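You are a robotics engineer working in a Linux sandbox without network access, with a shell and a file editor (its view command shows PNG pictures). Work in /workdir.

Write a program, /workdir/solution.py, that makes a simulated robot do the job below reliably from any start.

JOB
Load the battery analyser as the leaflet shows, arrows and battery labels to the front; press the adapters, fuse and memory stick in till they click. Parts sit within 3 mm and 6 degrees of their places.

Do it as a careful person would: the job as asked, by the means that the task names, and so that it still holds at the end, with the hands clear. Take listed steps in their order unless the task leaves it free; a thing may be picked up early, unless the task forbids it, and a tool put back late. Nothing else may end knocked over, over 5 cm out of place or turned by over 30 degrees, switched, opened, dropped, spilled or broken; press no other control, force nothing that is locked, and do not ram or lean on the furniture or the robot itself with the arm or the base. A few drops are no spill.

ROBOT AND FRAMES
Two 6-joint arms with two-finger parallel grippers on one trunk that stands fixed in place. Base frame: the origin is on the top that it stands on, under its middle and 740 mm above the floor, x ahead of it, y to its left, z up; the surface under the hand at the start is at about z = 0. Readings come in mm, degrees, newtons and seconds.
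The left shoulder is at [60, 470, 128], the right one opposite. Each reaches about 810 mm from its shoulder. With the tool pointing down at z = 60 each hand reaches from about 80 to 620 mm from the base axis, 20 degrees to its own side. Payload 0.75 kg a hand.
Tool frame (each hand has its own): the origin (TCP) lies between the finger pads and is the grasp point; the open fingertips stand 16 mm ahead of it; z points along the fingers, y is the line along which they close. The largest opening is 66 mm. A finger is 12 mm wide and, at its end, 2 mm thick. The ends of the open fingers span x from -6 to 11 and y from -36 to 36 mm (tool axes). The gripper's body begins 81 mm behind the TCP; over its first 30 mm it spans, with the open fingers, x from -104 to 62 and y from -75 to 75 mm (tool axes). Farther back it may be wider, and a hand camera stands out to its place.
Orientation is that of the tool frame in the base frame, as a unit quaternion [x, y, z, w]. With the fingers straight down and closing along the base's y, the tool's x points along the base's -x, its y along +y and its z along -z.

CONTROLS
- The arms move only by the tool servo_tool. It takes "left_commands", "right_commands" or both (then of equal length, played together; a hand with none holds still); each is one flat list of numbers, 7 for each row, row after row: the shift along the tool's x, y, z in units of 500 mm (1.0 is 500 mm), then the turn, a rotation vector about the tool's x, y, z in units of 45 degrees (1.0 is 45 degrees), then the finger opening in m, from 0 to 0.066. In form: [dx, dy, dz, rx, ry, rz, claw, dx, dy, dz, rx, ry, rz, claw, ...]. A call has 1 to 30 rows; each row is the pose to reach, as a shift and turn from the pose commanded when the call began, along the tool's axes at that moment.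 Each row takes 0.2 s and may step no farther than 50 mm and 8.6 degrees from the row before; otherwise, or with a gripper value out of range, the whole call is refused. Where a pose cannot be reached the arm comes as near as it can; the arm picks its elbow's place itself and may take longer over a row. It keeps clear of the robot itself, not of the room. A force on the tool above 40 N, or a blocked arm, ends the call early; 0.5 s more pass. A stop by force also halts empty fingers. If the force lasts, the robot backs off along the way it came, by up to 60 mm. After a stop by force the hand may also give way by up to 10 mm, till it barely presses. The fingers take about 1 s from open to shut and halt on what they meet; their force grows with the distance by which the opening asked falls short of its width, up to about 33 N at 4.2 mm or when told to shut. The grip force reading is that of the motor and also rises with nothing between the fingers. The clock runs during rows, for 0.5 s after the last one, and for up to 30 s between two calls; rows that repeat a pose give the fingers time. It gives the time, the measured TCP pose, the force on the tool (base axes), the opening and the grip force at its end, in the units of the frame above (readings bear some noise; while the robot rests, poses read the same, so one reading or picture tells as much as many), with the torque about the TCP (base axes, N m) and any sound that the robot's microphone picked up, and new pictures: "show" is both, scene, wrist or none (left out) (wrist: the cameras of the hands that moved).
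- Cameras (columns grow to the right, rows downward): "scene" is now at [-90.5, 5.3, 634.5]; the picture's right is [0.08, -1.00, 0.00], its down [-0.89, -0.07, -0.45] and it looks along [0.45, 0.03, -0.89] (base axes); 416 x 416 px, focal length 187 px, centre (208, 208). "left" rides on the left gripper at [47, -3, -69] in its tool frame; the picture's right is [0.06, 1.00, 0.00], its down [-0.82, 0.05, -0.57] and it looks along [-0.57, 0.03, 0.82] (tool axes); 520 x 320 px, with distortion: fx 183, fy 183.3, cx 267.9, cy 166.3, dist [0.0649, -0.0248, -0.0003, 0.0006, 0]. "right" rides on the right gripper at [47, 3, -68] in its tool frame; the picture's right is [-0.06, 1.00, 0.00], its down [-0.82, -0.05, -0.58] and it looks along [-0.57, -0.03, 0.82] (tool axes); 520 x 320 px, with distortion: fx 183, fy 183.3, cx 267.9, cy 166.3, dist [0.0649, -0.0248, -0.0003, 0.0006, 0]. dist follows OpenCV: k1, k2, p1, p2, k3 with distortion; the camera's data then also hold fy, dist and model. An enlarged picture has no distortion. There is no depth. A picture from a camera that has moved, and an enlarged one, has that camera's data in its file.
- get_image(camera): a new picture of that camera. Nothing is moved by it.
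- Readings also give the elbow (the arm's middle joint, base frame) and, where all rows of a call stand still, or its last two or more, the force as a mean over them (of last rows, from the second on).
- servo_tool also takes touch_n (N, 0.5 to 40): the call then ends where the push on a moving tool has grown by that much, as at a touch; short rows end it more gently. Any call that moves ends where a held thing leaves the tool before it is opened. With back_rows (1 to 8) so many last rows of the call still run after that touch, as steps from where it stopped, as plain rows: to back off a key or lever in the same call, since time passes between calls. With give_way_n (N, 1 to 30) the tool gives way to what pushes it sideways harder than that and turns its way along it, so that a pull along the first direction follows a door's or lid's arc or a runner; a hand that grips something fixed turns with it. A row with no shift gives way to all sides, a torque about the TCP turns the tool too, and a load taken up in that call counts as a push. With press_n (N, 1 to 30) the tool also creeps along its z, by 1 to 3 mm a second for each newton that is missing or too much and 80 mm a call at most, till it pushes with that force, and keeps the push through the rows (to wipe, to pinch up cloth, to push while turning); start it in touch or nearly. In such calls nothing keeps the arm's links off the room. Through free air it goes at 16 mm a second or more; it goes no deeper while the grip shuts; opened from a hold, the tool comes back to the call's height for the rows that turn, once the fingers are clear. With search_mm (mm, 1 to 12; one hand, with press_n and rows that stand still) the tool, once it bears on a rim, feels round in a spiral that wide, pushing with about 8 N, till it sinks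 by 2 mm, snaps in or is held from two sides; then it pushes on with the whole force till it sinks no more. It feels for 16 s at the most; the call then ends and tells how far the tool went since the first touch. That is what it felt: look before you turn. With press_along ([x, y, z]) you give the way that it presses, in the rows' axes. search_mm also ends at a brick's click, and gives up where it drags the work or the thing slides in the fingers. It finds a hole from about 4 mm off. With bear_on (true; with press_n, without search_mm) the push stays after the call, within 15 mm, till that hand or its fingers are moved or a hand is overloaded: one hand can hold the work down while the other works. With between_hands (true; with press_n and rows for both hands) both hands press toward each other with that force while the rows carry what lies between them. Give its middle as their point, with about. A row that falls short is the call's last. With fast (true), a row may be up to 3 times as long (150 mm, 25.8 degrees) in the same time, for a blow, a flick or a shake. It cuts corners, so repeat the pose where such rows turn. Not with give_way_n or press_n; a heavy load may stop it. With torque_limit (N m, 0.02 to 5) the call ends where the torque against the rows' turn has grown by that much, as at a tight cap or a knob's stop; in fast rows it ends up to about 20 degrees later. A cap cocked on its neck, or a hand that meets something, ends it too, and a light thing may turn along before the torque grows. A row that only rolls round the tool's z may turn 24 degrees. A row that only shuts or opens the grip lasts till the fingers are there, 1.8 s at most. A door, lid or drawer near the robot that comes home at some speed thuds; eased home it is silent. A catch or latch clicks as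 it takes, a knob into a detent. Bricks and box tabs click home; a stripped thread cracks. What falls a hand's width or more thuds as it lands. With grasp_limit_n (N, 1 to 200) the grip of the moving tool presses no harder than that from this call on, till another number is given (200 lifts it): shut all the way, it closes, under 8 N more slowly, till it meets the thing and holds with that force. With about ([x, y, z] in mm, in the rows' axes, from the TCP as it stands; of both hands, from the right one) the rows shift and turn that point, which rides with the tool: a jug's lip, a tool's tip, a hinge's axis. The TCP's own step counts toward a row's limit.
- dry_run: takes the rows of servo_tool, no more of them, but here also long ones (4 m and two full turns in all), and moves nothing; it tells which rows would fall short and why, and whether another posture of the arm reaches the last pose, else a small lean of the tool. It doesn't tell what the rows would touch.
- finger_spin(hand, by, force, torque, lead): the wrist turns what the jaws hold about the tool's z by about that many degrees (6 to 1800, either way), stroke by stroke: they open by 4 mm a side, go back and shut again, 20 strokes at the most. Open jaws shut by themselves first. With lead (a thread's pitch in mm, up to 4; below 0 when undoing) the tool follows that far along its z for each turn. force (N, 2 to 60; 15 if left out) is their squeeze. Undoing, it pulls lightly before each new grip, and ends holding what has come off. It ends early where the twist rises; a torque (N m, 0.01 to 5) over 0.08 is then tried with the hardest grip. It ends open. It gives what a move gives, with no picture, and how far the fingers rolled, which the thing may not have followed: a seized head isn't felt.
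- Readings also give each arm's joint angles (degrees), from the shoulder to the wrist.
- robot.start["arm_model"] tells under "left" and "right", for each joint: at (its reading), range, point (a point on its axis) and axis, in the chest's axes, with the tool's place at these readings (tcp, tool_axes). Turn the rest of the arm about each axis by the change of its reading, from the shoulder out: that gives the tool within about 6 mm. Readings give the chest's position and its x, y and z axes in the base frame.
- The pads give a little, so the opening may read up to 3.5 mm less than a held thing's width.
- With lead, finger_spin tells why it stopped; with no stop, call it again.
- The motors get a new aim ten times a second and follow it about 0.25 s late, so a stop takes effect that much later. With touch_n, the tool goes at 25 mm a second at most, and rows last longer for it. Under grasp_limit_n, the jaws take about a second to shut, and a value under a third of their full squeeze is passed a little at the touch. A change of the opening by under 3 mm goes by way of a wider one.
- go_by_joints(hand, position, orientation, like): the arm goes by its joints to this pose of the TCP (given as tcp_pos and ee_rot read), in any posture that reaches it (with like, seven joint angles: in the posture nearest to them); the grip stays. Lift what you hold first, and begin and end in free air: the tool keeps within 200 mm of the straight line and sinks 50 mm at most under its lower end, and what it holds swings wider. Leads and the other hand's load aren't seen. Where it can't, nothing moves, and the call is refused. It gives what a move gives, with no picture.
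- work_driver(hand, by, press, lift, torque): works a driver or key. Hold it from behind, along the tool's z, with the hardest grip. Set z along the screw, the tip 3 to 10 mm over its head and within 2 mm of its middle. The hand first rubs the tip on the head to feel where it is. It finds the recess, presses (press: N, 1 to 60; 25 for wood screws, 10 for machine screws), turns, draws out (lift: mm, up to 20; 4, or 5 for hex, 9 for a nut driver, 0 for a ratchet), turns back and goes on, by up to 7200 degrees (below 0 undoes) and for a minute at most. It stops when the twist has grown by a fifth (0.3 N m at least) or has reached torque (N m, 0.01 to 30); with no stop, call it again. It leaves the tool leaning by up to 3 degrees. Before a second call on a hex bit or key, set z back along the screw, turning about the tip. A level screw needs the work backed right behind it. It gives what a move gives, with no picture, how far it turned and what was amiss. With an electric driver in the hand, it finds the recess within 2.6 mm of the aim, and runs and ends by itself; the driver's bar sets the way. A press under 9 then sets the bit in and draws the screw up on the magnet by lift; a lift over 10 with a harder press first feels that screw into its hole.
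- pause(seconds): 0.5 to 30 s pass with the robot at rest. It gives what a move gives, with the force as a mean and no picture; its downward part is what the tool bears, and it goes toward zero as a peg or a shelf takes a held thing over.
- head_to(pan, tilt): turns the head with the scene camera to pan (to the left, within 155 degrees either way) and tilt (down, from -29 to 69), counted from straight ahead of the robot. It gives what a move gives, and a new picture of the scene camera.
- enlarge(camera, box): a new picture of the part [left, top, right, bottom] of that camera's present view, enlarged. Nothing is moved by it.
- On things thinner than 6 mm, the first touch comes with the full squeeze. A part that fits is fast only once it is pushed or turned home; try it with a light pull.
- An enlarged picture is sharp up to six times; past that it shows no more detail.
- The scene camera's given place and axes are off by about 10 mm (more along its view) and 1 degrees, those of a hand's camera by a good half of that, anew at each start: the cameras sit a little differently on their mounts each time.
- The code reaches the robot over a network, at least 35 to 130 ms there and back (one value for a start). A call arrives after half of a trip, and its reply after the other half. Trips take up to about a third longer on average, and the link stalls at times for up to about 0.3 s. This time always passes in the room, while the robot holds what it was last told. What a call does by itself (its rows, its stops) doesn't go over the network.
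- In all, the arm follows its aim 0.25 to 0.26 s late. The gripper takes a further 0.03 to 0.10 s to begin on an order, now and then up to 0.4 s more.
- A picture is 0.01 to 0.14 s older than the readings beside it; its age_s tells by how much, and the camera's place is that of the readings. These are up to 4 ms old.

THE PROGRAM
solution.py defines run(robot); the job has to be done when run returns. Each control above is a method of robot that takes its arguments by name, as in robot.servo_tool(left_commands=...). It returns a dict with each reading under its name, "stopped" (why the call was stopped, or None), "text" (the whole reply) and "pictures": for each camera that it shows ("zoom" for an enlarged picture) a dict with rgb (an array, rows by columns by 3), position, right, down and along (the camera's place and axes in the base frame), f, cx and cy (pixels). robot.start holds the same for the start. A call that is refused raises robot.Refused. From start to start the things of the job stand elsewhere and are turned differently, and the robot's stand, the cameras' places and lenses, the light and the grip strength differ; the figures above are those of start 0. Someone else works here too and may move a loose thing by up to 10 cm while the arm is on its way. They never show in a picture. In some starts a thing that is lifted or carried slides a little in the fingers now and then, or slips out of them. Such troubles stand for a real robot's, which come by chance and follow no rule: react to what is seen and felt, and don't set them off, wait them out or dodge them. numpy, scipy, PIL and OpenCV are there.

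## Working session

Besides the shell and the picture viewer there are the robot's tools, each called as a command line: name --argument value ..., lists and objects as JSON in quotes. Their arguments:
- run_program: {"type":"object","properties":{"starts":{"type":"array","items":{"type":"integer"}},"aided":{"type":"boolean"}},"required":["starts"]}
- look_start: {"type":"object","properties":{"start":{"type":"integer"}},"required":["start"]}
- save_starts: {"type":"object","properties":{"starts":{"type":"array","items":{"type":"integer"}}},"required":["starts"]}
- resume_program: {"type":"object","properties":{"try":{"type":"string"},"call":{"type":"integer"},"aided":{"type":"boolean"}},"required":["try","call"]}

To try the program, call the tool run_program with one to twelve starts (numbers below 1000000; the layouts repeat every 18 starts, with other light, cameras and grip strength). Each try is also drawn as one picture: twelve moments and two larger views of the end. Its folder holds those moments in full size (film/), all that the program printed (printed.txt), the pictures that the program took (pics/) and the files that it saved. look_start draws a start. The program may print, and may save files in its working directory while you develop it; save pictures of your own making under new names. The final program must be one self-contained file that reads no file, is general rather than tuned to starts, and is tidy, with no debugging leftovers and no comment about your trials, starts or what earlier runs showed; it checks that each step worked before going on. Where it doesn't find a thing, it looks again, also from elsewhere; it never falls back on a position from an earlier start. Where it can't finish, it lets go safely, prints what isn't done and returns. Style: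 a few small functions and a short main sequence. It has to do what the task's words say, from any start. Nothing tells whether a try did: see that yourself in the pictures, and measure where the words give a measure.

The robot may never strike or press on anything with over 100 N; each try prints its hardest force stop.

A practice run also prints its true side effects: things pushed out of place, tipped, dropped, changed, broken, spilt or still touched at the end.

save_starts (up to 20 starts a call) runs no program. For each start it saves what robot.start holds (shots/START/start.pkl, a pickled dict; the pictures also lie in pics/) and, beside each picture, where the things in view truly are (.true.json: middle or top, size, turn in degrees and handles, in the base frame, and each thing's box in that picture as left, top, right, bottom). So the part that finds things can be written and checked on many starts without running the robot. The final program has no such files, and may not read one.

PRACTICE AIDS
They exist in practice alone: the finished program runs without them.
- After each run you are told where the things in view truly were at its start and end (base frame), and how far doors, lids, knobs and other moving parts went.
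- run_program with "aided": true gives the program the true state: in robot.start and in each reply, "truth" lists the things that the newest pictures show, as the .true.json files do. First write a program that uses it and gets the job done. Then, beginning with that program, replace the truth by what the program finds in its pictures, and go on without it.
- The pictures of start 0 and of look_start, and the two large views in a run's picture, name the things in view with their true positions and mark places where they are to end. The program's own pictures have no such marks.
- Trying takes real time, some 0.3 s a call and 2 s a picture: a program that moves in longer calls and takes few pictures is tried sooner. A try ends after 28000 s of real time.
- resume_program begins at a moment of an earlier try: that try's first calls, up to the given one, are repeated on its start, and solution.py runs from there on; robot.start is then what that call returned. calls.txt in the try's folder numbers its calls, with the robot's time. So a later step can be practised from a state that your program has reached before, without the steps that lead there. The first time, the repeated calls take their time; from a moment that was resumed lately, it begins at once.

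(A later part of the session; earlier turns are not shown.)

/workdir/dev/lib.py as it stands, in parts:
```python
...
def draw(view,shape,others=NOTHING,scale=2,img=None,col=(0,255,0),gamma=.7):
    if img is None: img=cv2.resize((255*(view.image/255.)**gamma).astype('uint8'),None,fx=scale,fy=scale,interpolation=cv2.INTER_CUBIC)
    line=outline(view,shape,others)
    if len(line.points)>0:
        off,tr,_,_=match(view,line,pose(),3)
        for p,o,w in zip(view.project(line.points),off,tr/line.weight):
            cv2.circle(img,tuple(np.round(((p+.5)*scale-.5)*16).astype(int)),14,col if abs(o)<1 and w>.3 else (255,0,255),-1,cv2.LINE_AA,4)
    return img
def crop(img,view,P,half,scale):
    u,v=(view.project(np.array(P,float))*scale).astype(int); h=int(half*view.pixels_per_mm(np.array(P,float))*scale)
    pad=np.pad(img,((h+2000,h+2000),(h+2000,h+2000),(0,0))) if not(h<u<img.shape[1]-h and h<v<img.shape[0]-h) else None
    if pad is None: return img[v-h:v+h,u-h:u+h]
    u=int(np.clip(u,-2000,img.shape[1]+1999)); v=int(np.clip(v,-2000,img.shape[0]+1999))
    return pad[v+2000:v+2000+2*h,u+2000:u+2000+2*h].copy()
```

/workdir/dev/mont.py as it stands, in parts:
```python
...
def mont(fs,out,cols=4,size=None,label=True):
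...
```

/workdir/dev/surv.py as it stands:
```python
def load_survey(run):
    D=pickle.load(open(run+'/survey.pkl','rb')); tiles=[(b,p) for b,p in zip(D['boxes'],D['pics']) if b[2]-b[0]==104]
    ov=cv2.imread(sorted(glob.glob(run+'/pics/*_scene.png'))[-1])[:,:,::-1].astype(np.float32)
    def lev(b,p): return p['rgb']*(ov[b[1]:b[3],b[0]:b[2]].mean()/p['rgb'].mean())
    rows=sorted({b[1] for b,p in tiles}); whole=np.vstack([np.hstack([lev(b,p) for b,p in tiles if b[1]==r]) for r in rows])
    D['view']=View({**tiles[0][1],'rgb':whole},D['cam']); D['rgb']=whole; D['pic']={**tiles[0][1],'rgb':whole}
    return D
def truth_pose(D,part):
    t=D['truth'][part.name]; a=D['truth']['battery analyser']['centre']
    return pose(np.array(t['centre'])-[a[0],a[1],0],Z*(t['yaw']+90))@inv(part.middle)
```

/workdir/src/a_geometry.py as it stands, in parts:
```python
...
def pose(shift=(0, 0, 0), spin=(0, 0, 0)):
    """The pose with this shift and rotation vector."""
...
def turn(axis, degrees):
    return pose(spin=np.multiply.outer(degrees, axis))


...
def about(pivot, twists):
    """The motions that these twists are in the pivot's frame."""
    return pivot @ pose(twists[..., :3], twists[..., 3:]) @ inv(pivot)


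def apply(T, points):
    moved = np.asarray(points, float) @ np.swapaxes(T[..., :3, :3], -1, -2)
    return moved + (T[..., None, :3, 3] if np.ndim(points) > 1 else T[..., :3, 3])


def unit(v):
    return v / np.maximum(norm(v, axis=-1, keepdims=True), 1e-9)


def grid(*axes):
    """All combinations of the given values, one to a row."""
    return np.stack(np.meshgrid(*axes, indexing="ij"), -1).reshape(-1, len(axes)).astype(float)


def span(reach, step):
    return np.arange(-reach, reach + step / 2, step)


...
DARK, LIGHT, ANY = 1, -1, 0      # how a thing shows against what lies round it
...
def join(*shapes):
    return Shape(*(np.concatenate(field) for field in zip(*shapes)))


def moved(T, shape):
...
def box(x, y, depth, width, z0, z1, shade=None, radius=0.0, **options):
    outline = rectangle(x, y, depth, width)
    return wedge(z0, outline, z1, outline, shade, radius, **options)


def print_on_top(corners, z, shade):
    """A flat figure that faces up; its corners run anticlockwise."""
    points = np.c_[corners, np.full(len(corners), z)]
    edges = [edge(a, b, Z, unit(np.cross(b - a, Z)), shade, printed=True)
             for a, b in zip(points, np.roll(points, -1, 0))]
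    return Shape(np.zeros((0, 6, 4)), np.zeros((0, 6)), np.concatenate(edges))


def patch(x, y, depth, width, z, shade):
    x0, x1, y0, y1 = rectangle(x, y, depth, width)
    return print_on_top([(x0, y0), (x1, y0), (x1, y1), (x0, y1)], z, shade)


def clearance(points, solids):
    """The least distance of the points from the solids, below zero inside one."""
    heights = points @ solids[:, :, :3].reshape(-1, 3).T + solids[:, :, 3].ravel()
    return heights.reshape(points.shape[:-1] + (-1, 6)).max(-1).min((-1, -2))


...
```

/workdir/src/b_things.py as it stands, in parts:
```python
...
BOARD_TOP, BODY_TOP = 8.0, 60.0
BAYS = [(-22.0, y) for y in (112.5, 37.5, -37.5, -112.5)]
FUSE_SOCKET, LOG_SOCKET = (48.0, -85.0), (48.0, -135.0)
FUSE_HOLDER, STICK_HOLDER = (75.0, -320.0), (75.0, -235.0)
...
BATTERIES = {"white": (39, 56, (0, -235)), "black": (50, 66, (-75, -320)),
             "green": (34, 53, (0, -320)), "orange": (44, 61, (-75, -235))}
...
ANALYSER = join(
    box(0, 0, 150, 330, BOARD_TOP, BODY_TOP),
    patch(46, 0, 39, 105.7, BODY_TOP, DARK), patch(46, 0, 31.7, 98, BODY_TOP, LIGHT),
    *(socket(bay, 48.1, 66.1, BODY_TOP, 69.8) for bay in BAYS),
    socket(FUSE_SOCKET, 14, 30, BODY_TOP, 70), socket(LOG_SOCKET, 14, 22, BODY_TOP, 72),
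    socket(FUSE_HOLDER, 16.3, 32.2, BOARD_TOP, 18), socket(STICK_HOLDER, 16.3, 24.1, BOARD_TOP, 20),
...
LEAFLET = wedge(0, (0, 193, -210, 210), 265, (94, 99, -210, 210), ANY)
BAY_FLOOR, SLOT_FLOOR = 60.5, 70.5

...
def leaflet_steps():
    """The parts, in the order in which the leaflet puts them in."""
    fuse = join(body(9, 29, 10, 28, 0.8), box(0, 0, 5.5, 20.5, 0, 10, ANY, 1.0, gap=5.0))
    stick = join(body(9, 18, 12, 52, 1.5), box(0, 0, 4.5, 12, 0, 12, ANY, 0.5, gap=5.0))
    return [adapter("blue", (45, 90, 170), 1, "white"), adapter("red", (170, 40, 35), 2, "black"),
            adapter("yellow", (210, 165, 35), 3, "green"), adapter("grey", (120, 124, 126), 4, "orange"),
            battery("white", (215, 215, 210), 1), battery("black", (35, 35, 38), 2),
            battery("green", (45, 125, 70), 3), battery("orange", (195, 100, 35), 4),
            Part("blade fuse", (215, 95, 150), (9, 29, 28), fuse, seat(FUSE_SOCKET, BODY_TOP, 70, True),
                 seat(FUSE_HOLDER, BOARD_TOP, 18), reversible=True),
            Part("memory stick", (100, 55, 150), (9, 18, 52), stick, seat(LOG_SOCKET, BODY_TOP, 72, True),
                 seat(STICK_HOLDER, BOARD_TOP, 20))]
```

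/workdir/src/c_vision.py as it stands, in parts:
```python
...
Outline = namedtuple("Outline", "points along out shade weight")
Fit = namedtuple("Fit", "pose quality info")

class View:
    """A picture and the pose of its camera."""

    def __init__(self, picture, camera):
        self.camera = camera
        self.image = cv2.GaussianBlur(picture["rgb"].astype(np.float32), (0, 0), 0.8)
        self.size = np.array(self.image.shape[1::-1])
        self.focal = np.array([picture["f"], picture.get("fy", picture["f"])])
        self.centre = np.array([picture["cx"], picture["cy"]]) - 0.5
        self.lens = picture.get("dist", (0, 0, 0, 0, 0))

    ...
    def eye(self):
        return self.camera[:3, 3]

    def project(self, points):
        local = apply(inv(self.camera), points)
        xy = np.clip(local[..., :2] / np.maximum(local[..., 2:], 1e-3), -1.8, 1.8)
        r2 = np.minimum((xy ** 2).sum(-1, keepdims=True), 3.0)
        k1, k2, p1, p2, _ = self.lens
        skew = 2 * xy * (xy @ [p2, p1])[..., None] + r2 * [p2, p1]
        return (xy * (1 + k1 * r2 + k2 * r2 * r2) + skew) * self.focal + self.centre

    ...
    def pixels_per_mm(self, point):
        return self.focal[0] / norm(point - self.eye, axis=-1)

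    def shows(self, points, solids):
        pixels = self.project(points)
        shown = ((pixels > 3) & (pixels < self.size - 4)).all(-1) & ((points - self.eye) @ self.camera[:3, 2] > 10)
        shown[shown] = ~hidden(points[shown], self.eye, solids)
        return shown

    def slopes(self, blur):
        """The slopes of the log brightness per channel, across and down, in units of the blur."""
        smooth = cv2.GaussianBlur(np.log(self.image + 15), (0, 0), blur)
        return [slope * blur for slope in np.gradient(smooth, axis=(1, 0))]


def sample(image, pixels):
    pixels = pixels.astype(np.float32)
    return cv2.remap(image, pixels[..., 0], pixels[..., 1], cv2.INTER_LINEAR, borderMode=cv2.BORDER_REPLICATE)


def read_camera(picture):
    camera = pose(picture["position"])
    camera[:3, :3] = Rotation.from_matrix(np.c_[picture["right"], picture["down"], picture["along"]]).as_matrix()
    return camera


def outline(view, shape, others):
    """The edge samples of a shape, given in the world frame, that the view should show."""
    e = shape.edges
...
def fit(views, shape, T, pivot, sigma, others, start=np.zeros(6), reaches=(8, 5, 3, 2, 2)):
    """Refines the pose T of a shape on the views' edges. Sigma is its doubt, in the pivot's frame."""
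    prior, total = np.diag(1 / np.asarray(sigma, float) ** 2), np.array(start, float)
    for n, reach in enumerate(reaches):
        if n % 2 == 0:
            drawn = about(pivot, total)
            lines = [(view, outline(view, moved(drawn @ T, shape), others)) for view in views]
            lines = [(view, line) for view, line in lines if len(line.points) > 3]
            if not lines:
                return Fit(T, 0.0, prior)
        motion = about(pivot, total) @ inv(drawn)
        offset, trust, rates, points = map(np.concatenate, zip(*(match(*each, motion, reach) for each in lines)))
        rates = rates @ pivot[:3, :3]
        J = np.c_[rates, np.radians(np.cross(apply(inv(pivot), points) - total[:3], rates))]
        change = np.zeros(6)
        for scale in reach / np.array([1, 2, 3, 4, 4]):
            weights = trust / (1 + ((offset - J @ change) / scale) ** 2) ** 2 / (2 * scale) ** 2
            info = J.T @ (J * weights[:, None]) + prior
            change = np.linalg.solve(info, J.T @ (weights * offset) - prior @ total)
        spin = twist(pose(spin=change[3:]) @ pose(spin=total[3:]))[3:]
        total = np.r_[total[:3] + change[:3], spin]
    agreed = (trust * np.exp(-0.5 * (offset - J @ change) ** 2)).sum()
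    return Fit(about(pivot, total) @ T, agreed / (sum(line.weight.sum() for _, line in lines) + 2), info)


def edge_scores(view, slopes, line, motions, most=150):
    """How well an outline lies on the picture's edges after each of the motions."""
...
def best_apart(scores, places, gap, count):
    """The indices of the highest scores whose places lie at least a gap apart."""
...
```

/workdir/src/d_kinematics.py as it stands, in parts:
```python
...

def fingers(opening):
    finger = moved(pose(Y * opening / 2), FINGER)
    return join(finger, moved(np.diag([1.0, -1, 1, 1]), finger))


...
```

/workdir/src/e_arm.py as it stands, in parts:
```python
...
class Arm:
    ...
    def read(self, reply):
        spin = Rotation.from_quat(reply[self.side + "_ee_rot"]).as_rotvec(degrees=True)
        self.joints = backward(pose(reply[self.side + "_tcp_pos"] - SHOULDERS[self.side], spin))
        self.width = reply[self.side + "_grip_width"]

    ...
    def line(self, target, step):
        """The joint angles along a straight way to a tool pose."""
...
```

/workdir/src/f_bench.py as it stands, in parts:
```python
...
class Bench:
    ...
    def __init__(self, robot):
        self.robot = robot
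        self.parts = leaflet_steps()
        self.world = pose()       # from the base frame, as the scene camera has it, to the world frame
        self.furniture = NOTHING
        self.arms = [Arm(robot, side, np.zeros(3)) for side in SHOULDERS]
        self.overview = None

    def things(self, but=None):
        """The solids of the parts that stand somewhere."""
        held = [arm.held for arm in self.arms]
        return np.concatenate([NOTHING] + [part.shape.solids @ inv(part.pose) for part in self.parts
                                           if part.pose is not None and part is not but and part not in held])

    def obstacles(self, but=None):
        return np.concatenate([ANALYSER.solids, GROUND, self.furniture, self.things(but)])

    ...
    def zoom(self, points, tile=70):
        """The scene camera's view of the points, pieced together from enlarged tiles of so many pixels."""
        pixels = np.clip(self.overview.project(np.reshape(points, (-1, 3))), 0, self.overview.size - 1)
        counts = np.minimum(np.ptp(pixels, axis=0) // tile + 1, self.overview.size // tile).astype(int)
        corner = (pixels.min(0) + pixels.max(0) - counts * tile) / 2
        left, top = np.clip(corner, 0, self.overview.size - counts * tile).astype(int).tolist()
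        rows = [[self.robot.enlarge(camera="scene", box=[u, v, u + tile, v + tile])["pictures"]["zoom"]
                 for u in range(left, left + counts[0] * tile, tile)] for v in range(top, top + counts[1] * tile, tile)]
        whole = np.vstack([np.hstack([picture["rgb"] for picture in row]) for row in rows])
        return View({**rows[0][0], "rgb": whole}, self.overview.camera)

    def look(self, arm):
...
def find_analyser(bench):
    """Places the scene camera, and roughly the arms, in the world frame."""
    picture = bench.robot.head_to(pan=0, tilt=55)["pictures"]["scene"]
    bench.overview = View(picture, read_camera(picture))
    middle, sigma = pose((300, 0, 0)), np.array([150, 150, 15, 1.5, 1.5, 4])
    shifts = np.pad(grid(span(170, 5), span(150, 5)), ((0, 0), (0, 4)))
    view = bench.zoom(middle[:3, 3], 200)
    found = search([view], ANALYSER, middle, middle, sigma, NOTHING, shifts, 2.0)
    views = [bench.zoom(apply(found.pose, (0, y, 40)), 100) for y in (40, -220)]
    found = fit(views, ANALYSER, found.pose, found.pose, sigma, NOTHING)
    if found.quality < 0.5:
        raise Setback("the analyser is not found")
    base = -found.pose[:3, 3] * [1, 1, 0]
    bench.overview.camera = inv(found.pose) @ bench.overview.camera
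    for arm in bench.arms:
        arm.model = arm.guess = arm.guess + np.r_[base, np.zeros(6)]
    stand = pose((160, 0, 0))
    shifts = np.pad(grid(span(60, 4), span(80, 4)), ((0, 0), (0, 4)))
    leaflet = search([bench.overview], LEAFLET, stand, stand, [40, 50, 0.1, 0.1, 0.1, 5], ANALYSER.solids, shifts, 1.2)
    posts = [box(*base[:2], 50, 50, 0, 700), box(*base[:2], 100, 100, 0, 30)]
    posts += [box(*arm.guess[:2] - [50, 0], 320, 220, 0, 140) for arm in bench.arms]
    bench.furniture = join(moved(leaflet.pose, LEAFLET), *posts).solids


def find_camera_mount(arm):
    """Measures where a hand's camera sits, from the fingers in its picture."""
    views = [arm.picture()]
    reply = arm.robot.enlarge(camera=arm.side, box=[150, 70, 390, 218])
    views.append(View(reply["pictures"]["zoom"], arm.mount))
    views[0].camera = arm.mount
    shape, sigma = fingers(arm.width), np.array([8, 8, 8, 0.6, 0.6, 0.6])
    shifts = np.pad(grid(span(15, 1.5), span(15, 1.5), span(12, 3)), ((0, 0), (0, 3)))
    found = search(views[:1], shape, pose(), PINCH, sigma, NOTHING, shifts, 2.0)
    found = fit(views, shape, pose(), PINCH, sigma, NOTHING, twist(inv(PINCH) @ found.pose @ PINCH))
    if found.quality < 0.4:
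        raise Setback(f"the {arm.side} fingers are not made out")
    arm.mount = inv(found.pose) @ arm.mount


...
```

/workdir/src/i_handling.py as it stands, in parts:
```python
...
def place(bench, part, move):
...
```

View /workdir/view/a.png

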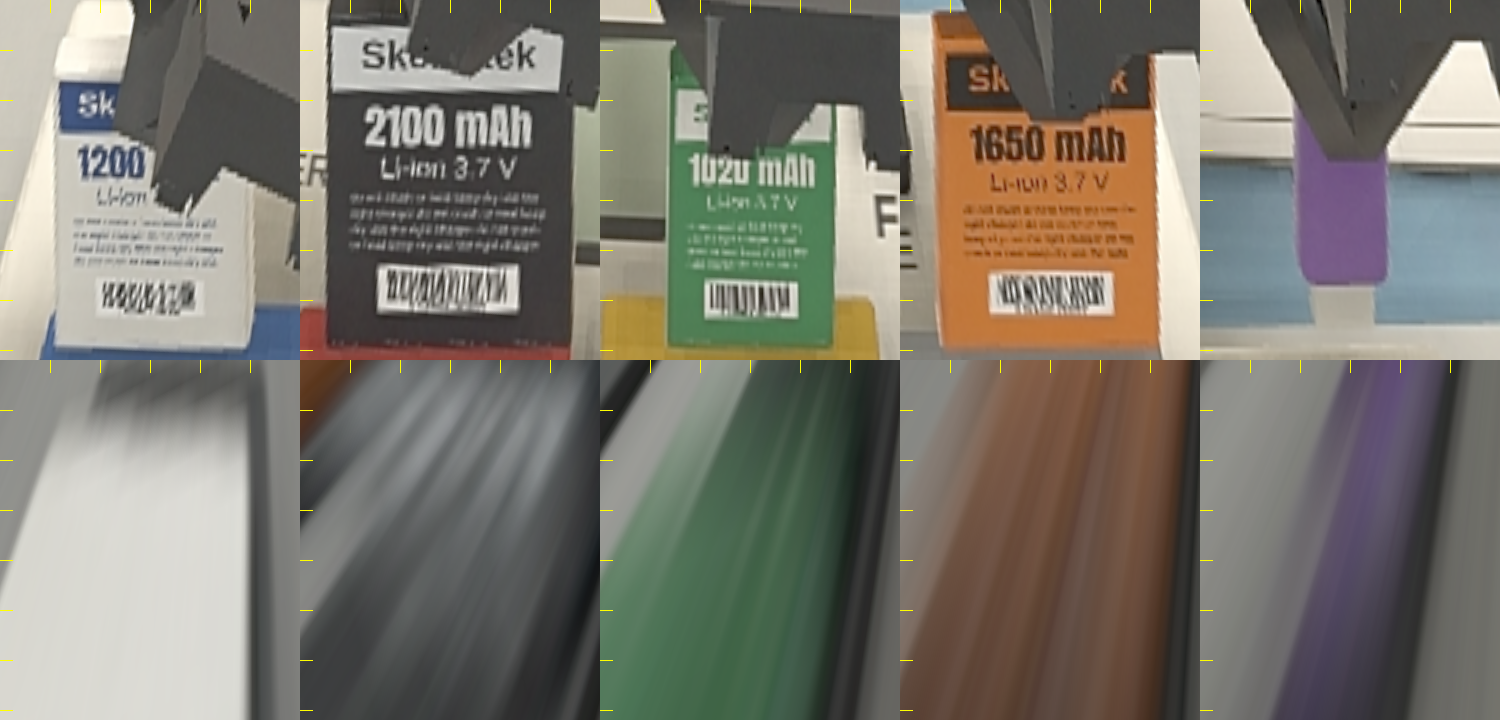

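```bash
cd /workdir && python3 - <<'EOF'
p='src/b_things.py'; s=open(p).read()
a=s.index('BAY_FLOOR, SLOT_FLOOR')
s=s[:a]+'''BAY_FLOOR, SLOT_FLOOR, ADAPTER_TOP = 60.0, 72.0, 88.0
BOARD_SPOTS = grid(span(105, 15), span(350, 20), [BOARD_TOP])

# pose: where the part is to stand; depth: how far its foot goes in there; clicks: whether it latches
Seat = namedtuple("Seat", "pose depth clicks")


class Part:
    """A loose thing. Its frame lies in the middle of its foot and is the world's when the part is in place."""

    def __init__(self, name, colour, size, plug, marks, goal, holder=None, reversible=False):
        self.name, self.colour, self.size = name, np.array(colour) / 135, np.array(size, float)
        self.body = box(0, 0, *size[:2], plug, size[2], ANY, 0.6 + size[0] / 80, crease=True, gap=5.0)
        self.shape = join(self.body, *marks)
        self.goal, self.holder, self.reversible = goal, holder, reversible
        self.middle = pose(Z * size[2] / 2)
        self.pose = None
        self.done = False


def seat(place, floor, mouth, clicks=False):
    return Seat(pose((*place, floor)), mouth - floor, clicks)


def adapter(name, colour, bay, kind):
    arrow = print_on_top([(-6.5, -7.2), (-6.5, 7.2), (-18.3, 0)], 28, LIGHT)
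    slot = patch(0, 0, 6.6, BATTERIES[kind][0] + 0.6, 26.6, DARK)
    return Part(name + " adapter", colour, (40, 58, 28), 0, [slot, arrow, arrow],
                seat(BAYS[bay - 1], BAY_FLOOR, 70, True))


def battery(kind, colour, bay, band):
    width, height, holder = BATTERIES[kind]
    label = join(patch(0.88 * height, 0, 0.195 * height, width - 2, 3, band),
                 patch(0.187 * height, 0, 0.14 * height, 0.56 * width, 3, LIGHT))
    return Part(kind + " battery", colour, (6, width, height), 0, [moved(turn(Y, -90), label)],
                seat(BAYS[bay - 1], SLOT_FLOOR, ADAPTER_TOP), seat(holder, BOARD_TOP, 25))


def leaflet_steps():
    """The parts, in the order in which the leaflet puts them in."""
    blade, plug = box(0, 0, 6, 22, 0, 10, ANY, 1.0, gap=5.0), box(0, 0, 4.5, 12, 0, 12, ANY, 0.5, gap=5.0)
    return [adapter("blue", (48, 88, 170), 1, "white"), adapter("red", (170, 52, 48), 2, "black"),
            adapter("yellow", (200, 165, 42), 3, "green"), adapter("grey", (120, 125, 131), 4, "orange"),
            battery("white", (195, 195, 195), 1, DARK), battery("black", (50, 51, 54), 2, LIGHT),
            battery("green", (62, 140, 85), 3, LIGHT), battery("orange", (190, 102, 48), 4, DARK),
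            Part("blade fuse", (195, 105, 155), (9, 28.6, 28), 10, [blade], seat(FUSE_SOCKET, BODY_TOP, 70, True),
                 seat(FUSE_HOLDER, BOARD_TOP, 18), reversible=True),
            Part("memory stick", (108, 70, 160), (9, 18, 52), 12, [plug], seat(LOG_SOCKET, BODY_TOP, 72, True),
                 seat(STICK_HOLDER, BOARD_TOP, 20), reversible=True)]
'''
open(p,'w').write(s)
EOF
cat > /tmp/a.py <<'EOF'
exec(open('/workdir/dev/lib.py').read()); exec(open('/workdir/dev/surv.py').read())
parts=leaflet_steps(); ims=[]
for s in (0,1,4,7):
    D=load_survey(f'runs/011_start{s}'); v=D['view']; P=BOARD_SPOTS[v.shows(BOARD_SPOTS,ANALYSER.solids)]; w=np.median(sample(v.image,v.project(P)[None])[0],0)
    im=np.clip(D['rgb']/w*135,0,255).astype('uint8')
    for p in parts:
        c=(truth_pose(D,p)@p.middle)[:3,3]; x=cv2.resize(crop(im,v,c,42,1),(180,180),interpolation=cv2.INTER_CUBIC); x[:20,:40]=p.colour*135; ims.append(x)
mont(ims,'view/a.png',10)
EOF
python3 /tmp/a.py; grep -n "memory stick" -A3 shots/0/pics/*scene.true.json | head -30; cat dev/mont.py
```

```text
1:{"time_s": 0.0, "things": [{"name": "white battery", "centre": [317.0, -234.0, 36.0], "size": [39.0, 6.0, 56.0], "yaw": -90.0, "tilt": 0, "foot_top_z": [8.0, 64.0], "box": [274, 188, 289, 196]}, {"name": "black battery", "centre": [242.0, -319.0, 41.0], "size": [50.0, 6.0, 66.0], "yaw": -90.0, "tilt": 0, "foot_top_z": [8.0, 74.0], "box": [298, 206, 320, 215]}, {"name": "green battery", "centre": [317.0, -319.0, 35.0], "size": [34.0, 6.0, 53.0], "yaw": -90.0, "tilt": 0, "foot_top_z": [8.0, 61.0], "box": [297, 190, 312, 197]}, {"name": "orange battery", "centre": [242.0, -234.0, 39.0], "size": [44.0, 6.0, 61.0], "yaw": -90.0, "tilt": 0, "foot_top_z": [8.0, 69.0], "box": [276, 205, 293, 213]}, {"name": "blue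 adapter", "centre": [86.0, 76.0, 14.0], "size": [58.0, 40.0, 28.0], "yaw": 77.0, "tilt": 0, "foot_top_z": [0.0, 28.0], "box": [182, 239, 203, 257]}, {"name": "red adapter", "centre": [247.0, 254.0, 22.0], "size": [58.0, 40.0, 28.0], "yaw": -40.0, "tilt": 0, "foot_top_z": [8.0, 36.0], "box": [140, 192, 160, 211]}, {"name": "yellow adapter", "centre": [194.0, 357.0, 22.0], "size": [58.0, 40.0, 28.0], "yaw": -142.0, "tilt": 14, "foot_top_z": [0.0, 44.0], "box": [109, 203, 129, 223]}, {"name": "grey adapter", "centre": [310.0, 425.0, 14.0], "size": [58.0, 40.0, 28.0], "yaw": -169.0, "tilt": 0, "foot_top_z": [0.0, 28.0], "box": [104, 178, 119, 194]}, {"name": "memory stick", "centre": [392.0, -234.0, 34.0], "size": [18.0, 9.0, 52.0], "yaw": -90.0, "tilt": 0, "foot_top_z": [8.0, 60.0], "box": [275, 172, 283, 180]}, {"name": "blade fuse", "centre": [464.0, -331.0, 5.0], "size": [29.0, 9.0, 28.0], "yaw": -92.0, "tilt": 90, "foot_top_z": [0.0, 9.0], "box": [294, 166, 301, 173]}, {"name": "battery analyser", "centre": [317.0, 1.0, 40.0], "size": [330.0, 150.0, 63.0], "yaw": -90.0, "tilt": 0, "foot_top_z": [8.0, 71.0], "box": [172, 167, 265, 212]}, {"name": "analyser board", "centre": [317.0, 1.0, 12.0], "size": [740.0, 240.0, 24.0], "yaw": -90.0, "tilt": 0, "foot_top_z": [0.0, 24.0], "box": [121, 163, 319, 229]}, {"name": "analyser leaflet", "centre": [556.0, 27.0, 133.0], "size": [420.0, 193.0, 265.0], "yaw": -92.0, "tilt": 0, "foot_top_z": [0.0, 265.0], "box": [160, 77, 281, 169]}]}
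import sys
from PIL import Image, ImageDraw
def mont(fs,out,cols=4,size=None,label=True):
    ims=[Image.open(f).convert('RGB') if isinstance(f,str) else Image.fromarray(f) for f in fs]
    if size: ims=[i.resize((size,int(i.height*size/i.width)),Image.LANCZOS) for i in ims]
    w=max(i.width for i in ims); h=max(i.height for i in ims)
    W=Image.new('RGB',(w*min(cols,len(ims)),h*((len(ims)+cols-1)//cols)))
    for k,i in enumerate(ims):
        W.paste(i,(w*(k%cols),h*(k//cols)))
        if label and isinstance(fs[k],str): ImageDraw.Draw(W).text((w*(k%cols)+2,h*(k//cols)+2),fs[k].replace('runs/','').replace('/pics/',' ').replace('.png','')[-30:],fill=(255,255,0))
    W.save(out)
if __name__=='__main__':
    mont(sys.argv[4:],sys.argv[1],int(sys.argv[2]),int(sys.argv[3]) or None)
```

View /workdir/view/a.png

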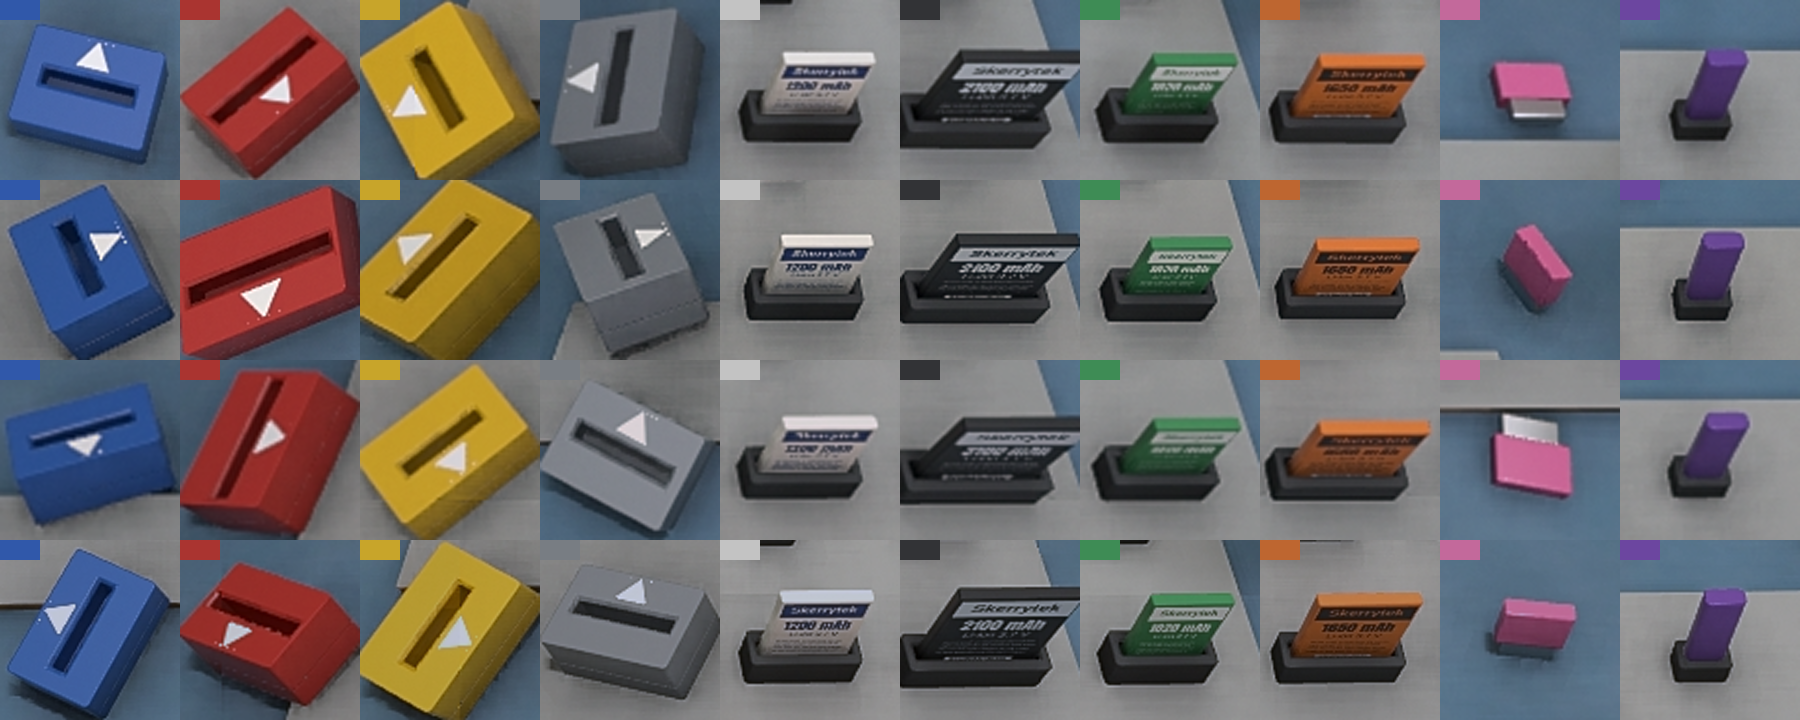

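```bash
cd /workdir && python3 - <<'EOF'
p='src/b_things.py'; s=open(p).read()
s=s.replace("seat(STICK_HOLDER, BOARD_TOP, 20), reversible=True)]","seat(STICK_HOLDER, BOARD_TOP, 20))]").replace("(195, 105, 155)","(195, 95, 150)").replace("(48, 88, 170)","(48, 85, 162)")
open(p,'w').write(s)
p='src/c_vision.py'; s=open(p).read()
s=s.replace('Fit = namedtuple("Fit", "pose quality info")','# quality: the share of the outline that lies on edges; extent: how much outline shows\nFit = namedtuple("Fit", "pose quality extent info")')
s=s.replace('''    def __init__(self, picture, camera):
        self.camera = camera
''','''    def __init__(self, picture, camera):
        self.camera = camera
        self.grey = np.full(3, 135.0)     # how the board shows in this picture's light
''')
s=s.replace('''        return [slope * blur for slope in np.gradient(smooth, axis=(1, 0))]
''','''        return [slope * blur for slope in np.gradient(smooth, axis=(1, 0))]

    def balance(self, solids):
        """Takes the light from the board, if enough of it shows."""
        spots = BOARD_SPOTS[self.shows(BOARD_SPOTS, solids)]
        if len(spots) > 12:
            self.grey = np.median(sample(self.image, self.project(spots)[None])[0], axis=0)

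    def likeness(self, colour):
        """For each pixel, how well it could be this colour, lit or shaded."""
        image = self.image / self.grey
        light = np.maximum(image @ colour / (colour @ colour), 0.01)
        tint = norm(image - light[..., None] * colour, axis=-1) / (norm(image, axis=-1) + 0.15)
        glare = np.log(light / np.clip(light, 0.5, 1.3))
        return np.exp(-0.5 * ((tint / 0.09) ** 2 + (glare / 0.25) ** 2)).astype(np.float32)
''')
s=s.replace("return Fit(T, 0.0, prior)","return Fit(T, 0.0, 0.0, prior)")
s=s.replace('''    return Fit(about(pivot, total) @ T, agreed / (sum(line.weight.sum() for _, line in lines) + 2), info)''','''    extent = sum(line.weight.sum() for _, line in lines)
    return Fit(about(pivot, total) @ T, agreed / (extent + 2), extent, info)''')
s+='''

def colour_scores(view, alike, body, others, motions):
    """How much a body's colour shows on its faces, and how much just outside it, after each of the motions."""
    points, normals = np.hsplit(body.skin[::len(body.skin) // 120 + 1], 2)
    front = (unit(view.eye - points) * normals).sum(1) > 0.1
    inner = (points + 0.15 * (points.mean(0) - points))[front][view.shows(points[front], others)]
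    edges = body.edges.copy()
    edges["crease"] = False
    rim = outline(view, body._replace(edges=edges), others)
    outer = rim.points + rim.out * (0.5 + 2 / view.pixels_per_mm(rim.points))[:, None]
    return [sample(alike, view.project(apply(motions, spots))).mean(1) if len(spots) else np.zeros(len(motions))
            for spots in (inner, outer)]


class Sighting:
    """Fits one part, by outline and colour, to some views."""

    def __init__(self, part, views, others):
        self.part, self.views, self.others = part, views, others
        self.maps = [(view, view.slopes(1.5), view.likeness(part.colour)) for view in views]

    def colours(self, T, motions):
        body = moved(T, self.part.body)
        return np.mean([colour_scores(view, alike, body, self.others, motions) for view, _, alike in self.maps], 0)

    def rough(self, T, motions):
        shape, (inner, outer) = moved(T, self.part.shape), self.colours(T, motions)
        edges = [edge_scores(view, slopes, outline(view, shape, self.others), motions) for view, slopes, _ in self.maps]
        return np.mean(edges, 0) + 0.5 * (inner - outer)

    def best(self, guesses, sigma, twists, pivot=None, tries=3):
        """The best fit from rough poses, twisted about the pivot or their middles; its quality counts colour."""
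        starts = []
        for T in guesses:
            centre = pose((T @ self.part.middle)[:3, 3]) if pivot is None else pivot
            scores = self.rough(T, about(centre, twists))
            starts += [(scores[i], T, centre, twists[i]) for i in best_apart(scores, twists / sigma, 0.8, tries)]
        starts.sort(key=lambda start: -start[0])
        fits = []
        for _, T, centre, start in starts[:tries + len(guesses) // 8]:
            found = fit(self.views, self.part.shape, T, centre, sigma, self.others, start, (5, 4, 3, 2, 2))
            inner, outer = self.colours(found.pose, pose()[None])[:, 0]
            fits.append(found._replace(quality=found.quality * min(1, 0.2 + 1.2 * inner) * (1 - 0.3 * outer)))
        return max(fits, key=evidence)


def evidence(found):
    return (found.quality - 0.3) * np.sqrt(found.extent)
'''
open(p,'w').write(s)
EOF
cat > src/g_locate.py <<'EOF'


# ---------------------------------------------------------------- finding the parts

FACES = [pose(), turn(X, 180), turn(X, 90), turn(X, -90), turn(Y, 90), turn(Y, -90)]
SHIFTS = np.pad(grid(span(12, 3), span(12, 3)), ((0, 0), (0, 4)))
SEEN = 0.42      # the quality from which a part counts as made out


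def resting_poses(part, view, pixel, solids):
    """The poses in which the part would rest on a level surface with its middle at this pixel."""
    ray, levels, poses = view.ray(pixel), np.arange(ADAPTER_TOP, -1, -2), []
    for face in FACES:
        height = np.abs(face[2, :3]) @ part.size / 2
        middles = view.eye + np.outer((levels + height - view.eye[2]) / ray[2], ray)
        under, over = (clearance(middles[:, None] + (gap - height) * Z, solids) for gap in (-0.7, 1.3))
        middle = middles[((under < 0) & (over > 0) | (levels == 0)).argmax()]
        poses += list(pose(middle) @ turn(Z, np.arange(0, 360, 15)) @ face @ inv(part.middle))
    return poses


def striking_spots(view, alike, before, size, solids):
    """The pixels where the colour stands out most from a picture taken before, or else from its surroundings."""
    image = np.clip(view.image / view.grey * 100, 0, 255).astype(np.uint8)
    usual = cv2.medianBlur(image, 101) if before is None else before.image / before.grey * 100
    strange = np.minimum(np.abs(image - usual.astype(np.float32)).max(-1) / 25, 1)
    pixels = grid(*(np.arange(0, n, 5) for n in view.size))
    rays = view.ray(pixels)
    points = view.eye + rays * ((15 - view.eye[2]) / np.minimum(rays[:, 2:], -0.01))
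    blur = np.median(size) * np.median(view.pixels_per_mm(points)) / 3
    scores = sample(cv2.GaussianBlur(alike * strange, (0, 0), blur), pixels[None, :32000])[0]
    return []
EOF
```

```text
(no output)
```

```bash
cd /workdir && cat > /tmp/a.py <<'EOF'
exec(open('/workdir/dev/lib.py').read()); exec(open('/workdir/dev/surv.py').read())
ims=[]
for s in (4,7):
    D=load_survey(f'runs/011_start{s}'); v=D['view']; a=np.array(D['truth']['battery analyser']['centre'])*[1,1,0]
    xx,yy=np.meshgrid(np.arange(700,-200,-1.),np.arange(700,-700,-1.),indexing='ij')
    P=np.stack([xx,yy,0*xx],-1).reshape(-1,3)-a; im=sample(v.image,v.project(P).reshape(*xx.shape,2)); im=np.clip(255*(im/255)**.6,0,255).astype('uint8')
    for x in range(-200,700,100): cv2.line(im,(0,700-x),(1400,700-x),(255,255,0)); cv2.putText(im,str(x),(2,698-x),0,.4,(255,0,0))
    for y in range(-600,700,100): cv2.line(im,(700-y,0),(700-y,900),(255,255,0)); cv2.putText(im,str(y),(702-y,12),0,.4,(255,0,0))
    ims.append(im); print(v.eye+a)
cv2.imwrite('view/a.png',ims[0][:,:,::-1])
EOF
python3 /tmp/a.py
```

```text
[-90.19   2.88 644.15]
[-86.    -5.92 647.  ]
```

View /workdir/view/a.png

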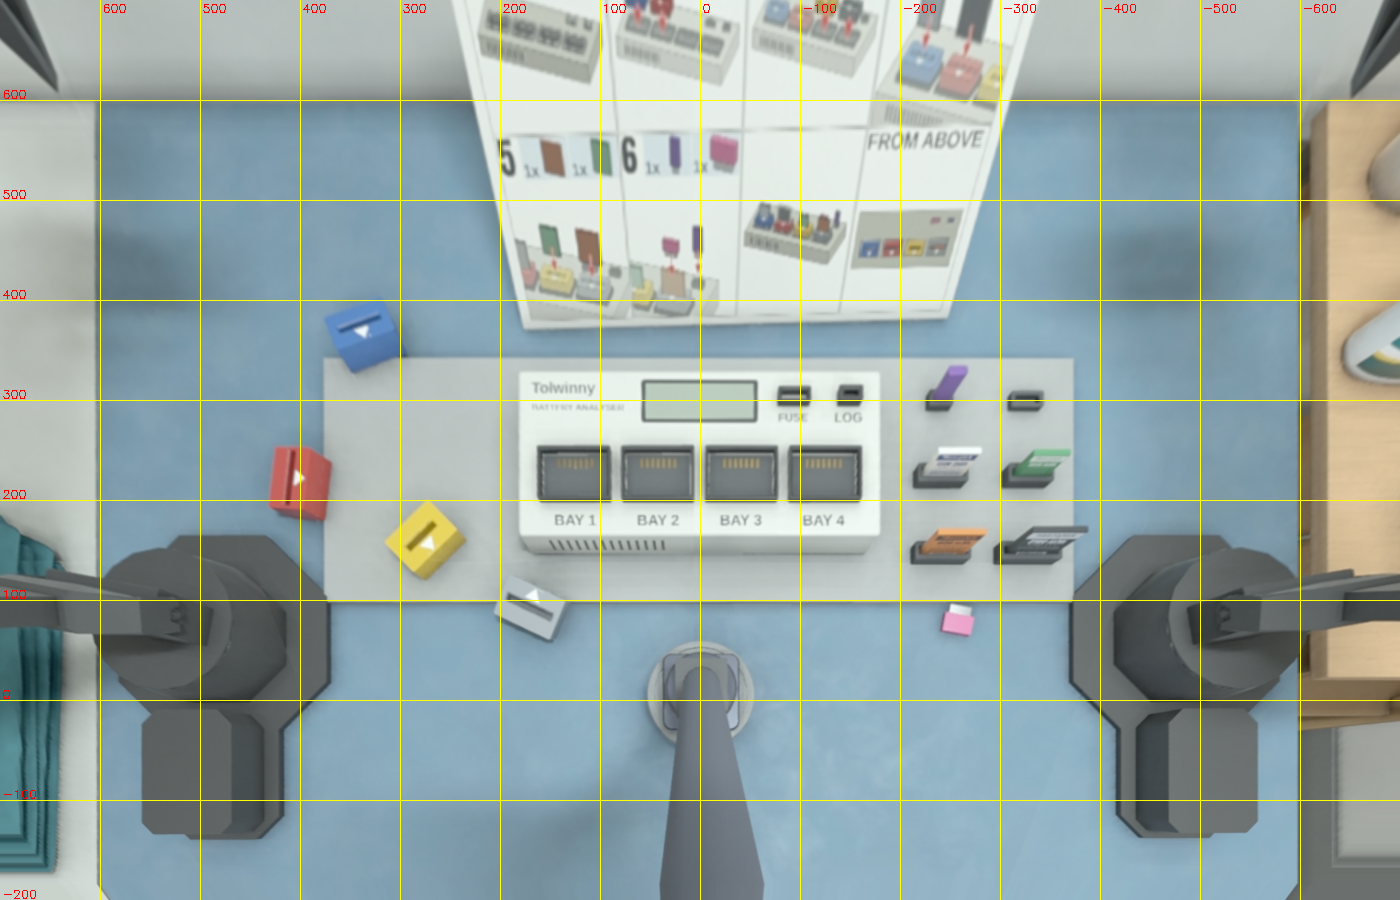

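```bash
cd /workdir && python3 - <<'EOF'
p='src/c_vision.py'; s=open(p).read()
open(p,'w').write(s)
p='src/d_kinematics.py'; s=open(p).read()
s=s.replace('''def fingers(opening):''','''# in the base frame: the head's pole, the arms' feet, and what stands behind and beside the table
STAND = join(box(0, 0, 44, 44, 0, 700), box(0, 0, 100, 100, 0, 14), box(715, 0, 200, 2000, 0, 900),
             *(box(x, side * y, depth, width, 0, height) for side in (1, -1) for x, y, depth, width, height in (
                 (60, 470, 190, 190, 10), (60, 470, 120, 120, 85), (60, 470, 70, 70, 170), (-70, 470, 135, 105, 65),
                 (200, 830, 1000, 400, 260))))
TABLE = np.stack(np.meshgrid(np.arange(-180, 600, 3.0), span(597, 3), 15), -1)[:, :, 0]


def fingers(opening):''')
open(p,'w').write(s)
p='src/f_bench.py'; s=open(p).read()
a=s.index('    posts = [box'); b=s.index('def find_camera_mount')
s=s[:a]+'''    bench.furniture = join(moved(leaflet.pose, LEAFLET), moved(pose(bench.base), STAND)).solids


'''+s[b:]
s=s.replace("    base = -found.pose[:3, 3] * [1, 1, 0]","    bench.base = -found.pose[:3, 3] * [1, 1, 0]").replace("np.r_[base, np.zeros(6)]","np.r_[bench.base, np.zeros(6)]")
s=s.replace("        self.world = pose()       # from the base frame, as the scene camera has it, to the world frame\n","        self.base = np.zeros(3)       # the robot's base, in the world frame\n")
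s=s.replace('''        rows = [[self.robot.enlarge(camera="scene", box=[u, v, u + tile, v + tile])["pictures"]["zoom"]
                 for u in range(left, left + counts[0] * tile, tile)] for v in range(top, top + counts[1] * tile, tile)]
''','''        rows = [[self.tile(u, v, tile) for u in range(left, left + counts[0] * tile, tile)]
                for v in range(top, top + counts[1] * tile, tile)]
''')
s=s.replace('''        return View({**rows[0][0], "rgb": whole}, self.overview.camera)
''','''        view = View({**rows[0][0], "rgb": whole}, self.overview.camera)
        view.grey = self.overview.grey
        return view

    def tile(self, u, v, size):
        """An enlarged picture, brought to the brightness of the overview."""
        picture = self.robot.enlarge(camera="scene", box=[u, v, u + size, v + size])["pictures"]["zoom"]
        gain = self.overview.image[v:v + size, u:u + size].mean() / picture["rgb"].mean()
        return {**picture, "rgb": picture["rgb"] * gain}
''')
open(p,'w').write(s)
EOF
cat > src/g_locate.py <<'EOF'


# ---------------------------------------------------------------- finding the parts

FACES = [pose(), turn(X, 180), turn(X, 90), turn(X, -90), turn(Y, 90), turn(Y, -90)]
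SHIFTS = np.pad(grid(span(12, 3), span(12, 3)), ((0, 0), (0, 4)))
LOOSE = np.array([8, 8, 3, 6, 6, 10])      # the doubt in the rough pose of a loose part
SEEN = 0.42                                # the quality from which a part counts as made out


def resting_poses(part, view, spot, solids):
    """The poses in which the part would rest on a level surface with its middle in line with this spot."""
    ray, levels, poses = spot - view.eye, np.arange(ADAPTER_TOP, -1, -2), []
    for face in FACES:
        height = np.abs(face[2, :3]) @ part.size / 2
        middles = view.eye + np.outer((levels + height - view.eye[2]) / ray[2], ray)
        under, over = (clearance(middles[:, None] + (gap - height) * Z, solids) for gap in (-0.7, 1.3))
        middle = middles[((under < 0) & (over > 0) | (levels == 0)).argmax()]
        poses += list(pose(middle) @ turn(Z, np.arange(0, 360, 15)) @ face @ inv(part.middle))
    return poses


def striking_spots(view, part, table, before, screens):
    """Where on the table the part's colour stands out most, from a view taken before or from its surroundings."""
    def flat(image, camera):
        return sample(image, camera.project(table.reshape(-1, 3)).reshape(*table.shape[:2], 2))

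    now = np.clip(flat(view.image, view) / view.grey * 100, 0, 255)
    usual = cv2.medianBlur(now.astype(np.uint8), 41) if before is None else flat(before.image, before) / before.grey * 100
    strange = np.minimum(np.abs(now - usual).max(-1) / 25, 1)
    scores = cv2.GaussianBlur(flat(view.likeness(part.colour), view) * strange, (0, 0), np.median(part.size) / 9)
    peaks = (scores == cv2.dilate(scores, np.ones((9, 9)))) & (scores > 0.08)
    spots = table[peaks][np.argsort(-scores[peaks])]
    return spots[view.shows(spots, screens)][:5]


def recognise(bench, part, view, before=None):
    """The part's best fit anywhere in a view."""
    screens = np.concatenate([bench.furniture, bench.screens(but=part)])
    sighting, fits = Sighting(part, [view], np.concatenate([ANALYSER.solids, screens])), []
    for spot in striking_spots(view, part, TABLE + bench.base, before, screens):
        fits.append(sighting.best(resting_poses(part, view, spot, bench.obstacles(but=part)), LOOSE, SHIFTS))
        if fits[-1].quality > 0.65:
            break
    return max(fits, key=evidence, default=None)
EOF
cat > dev/t6.py <<'EOF'
exec(open('/workdir/dev/lib.py').read()); exec(open('/workdir/dev/surv.py').read())
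class B(Bench):
    def __init__(s,D):
        s.parts=leaflet_steps(); s.arms=[]; s.base=D['base']; s.furniture=np.concatenate([D['furniture'][:1],moved(pose(s.base),STAND).solids])
_best=Sighting.best
ims=[]
for run in sys.argv[1:]:
    D=load_survey(run); v=D['view']; b=B(D); v.balance(ANALYSER.solids)
    for p in [b.parts[i] for i in (4,5,6,7,9,0,1,2,3,8)]:
        t=time.time(); Q=[]
        def best(s,*a,**k):
            f=_best(s,*a,**k); Q.append((round(f.quality,2),round(evidence(f),1))); return f
        Sighting.best=best
        if p.holder and not p.reversible: f=Sighting(p,[v],np.concatenate([ANALYSER.solids,b.things()])).best([p.holder.pose],np.array([2,2,1,2,2,3]),np.zeros((1,6)))
        else: f=recognise(b,p,v)
        if f is None: print(run,p.name,'NONE'); continue
        p.pose=f.pose; T=truth_pose(D,p); e=(f.pose@p.middle-T@p.middle)[:3,3]; tilt=np.degrees(np.arccos(f.pose[2,2])); yaw=np.degrees(np.arctan2(*(inv(T)@f.pose)[1::-1,1]))-90
        yaw=(yaw+180)%360-180; tt=D['truth'][p.name]['tilt']
        bad=norm(e)>5 or abs(tilt-tt)>8 or (abs(yaw)>8 and not(p.reversible and abs(yaw)>172)) or f.quality<.5
        if bad or p.reversible: print(run[-7:],p.name,'e',e.round(),'tilt %.0f/%d yaw %.0f'%(tilt,tt,yaw),np.array(Q).tolist(),'%.1fs'%(time.time()-t),'BAD'*int(bad))
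        if bad: ims.append(cv2.resize(crop(draw(v,moved(f.pose,p.shape),ANALYSER.solids,3),v,(f.pose@p.middle)[:3,3],45,3),(300,300)))
if ims: mont(ims[:18],'view/a.png',6)
EOF
python3 dev/t6.py runs/011_start{0,1,2,3,4,5,6,7,8}
```

```text
_start0 green battery e [-1.  0. -1.] tilt 0/0 yaw 0 [[0.45, 1.0]] 1.7s BAD
_start0 yellow adapter e [ 1.  3. -6.] tilt 10/14 yaw 0 [[0.76, 4.4]] 3.2s BAD
_start0 blade fuse e [ 1.  1. -1.] tilt 92/90 yaw -0 [[0.68, 1.9]] 3.3s 
_start1 green battery e [-0.  0. -1.] tilt 0/0 yaw 0 [[0.47, 1.0]] 0.4s BAD
_start1 grey adapter e [-172. -245.   69.] tilt 87/13 yaw 56 [[0.41, 0.8], [0.55, 2.4], [0.27, -0.2], [0.4, 0.8], [0.28, -0.1]] 15.5s BAD
_start1 blade fuse e [-0. -0. -1.] tilt 2/0 yaw -1 [[0.81, 2.6]] 2.5s 
_start2 green battery e [-1.  0. -1.] tilt 1/0 yaw 0 [[0.45, 1.0]] 0.4s BAD
runs/011_start2 blade fuse NONE
_start3 green battery e [-0.  0. -1.] tilt 1/0 yaw 1 [[0.46, 1.0]] 0.3s BAD
_start3 blade fuse e [-0.  0. -0.] tilt 1/0 yaw 1 [[0.84, 2.8]] 1.9s 
_start4 green battery e [-0.  0. -1.] tilt 1/0 yaw 0 [[0.42, 0.7]] 0.3s BAD
_start4 blue adapter e [ 3.  3. -4.] tilt 9/12 yaw 1 [[0.81, 4.2]] 2.4s BAD
_start4 red adapter e [ 2.  3. -4.] tilt 10/13 yaw 1 [[0.87, 5.0]] 2.3s BAD
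_start4 grey adapter e [-1.  2. -6.] tilt 6/13 yaw -0 [[0.63, 2.3], [0.52, 1.1], [0.42, 0.9], [0.3, 0.0], [0.62, 3.0]] 9.5s BAD
_start4 blade fuse e [-1.  1. -0.] tilt 89/90 yaw 179 [[0.78, 2.6]] 1.8s 
runs/011_start5 red adapter NONE
_start5 blade fuse e [ 0.  0. -1.] tilt 2/0 yaw 2 [[0.84, 2.5]] 2.1s 
_start6 green battery e [-0.  0. -1.] tilt 1/0 yaw 0 [[0.43, 0.8]] 0.2s BAD
_start6 blade fuse e [ 0.  1. -0.] tilt 1/0 yaw -180 [[0.68, 1.7]] 1.7s 
_start7 green battery e [-0.  0. -1.] tilt 1/0 yaw 1 [[0.43, 0.9]] 0.4s BAD
_start7 grey adapter e [ -35. -397.   67.] tilt 90/0 yaw 131 [[0.43, 1.1], [0.25, -0.4], [0.5, 1.4], [0.34, 0.4], [0.43, 1.1]] 8.9s BAD
_start7 blade fuse e [ 0.  0. -1.] tilt 1/0 yaw 178 [[0.83, 2.9]] 1.9s 
_start8 green battery e [-0.  0. -1.] tilt 0/0 yaw 0 [[0.45, 1.0]] 0.4s BAD
_start8 blue adapter e [-1.  0. -5.] tilt 4/13 yaw 1 [[0.57, 3.0]] 2.4s BAD
_start8 blade fuse e [-35.  14.  52.] tilt 90/0 yaw 97 [[0.39, 0.4]] 1.9s BAD
```

```bash
cd /workdir && python3 dev/mont.py view/a.png 2 600 runs/008_start10/film/03_72s.png runs/008_start10/film/09_306s.png
```

```text
(no output)
```

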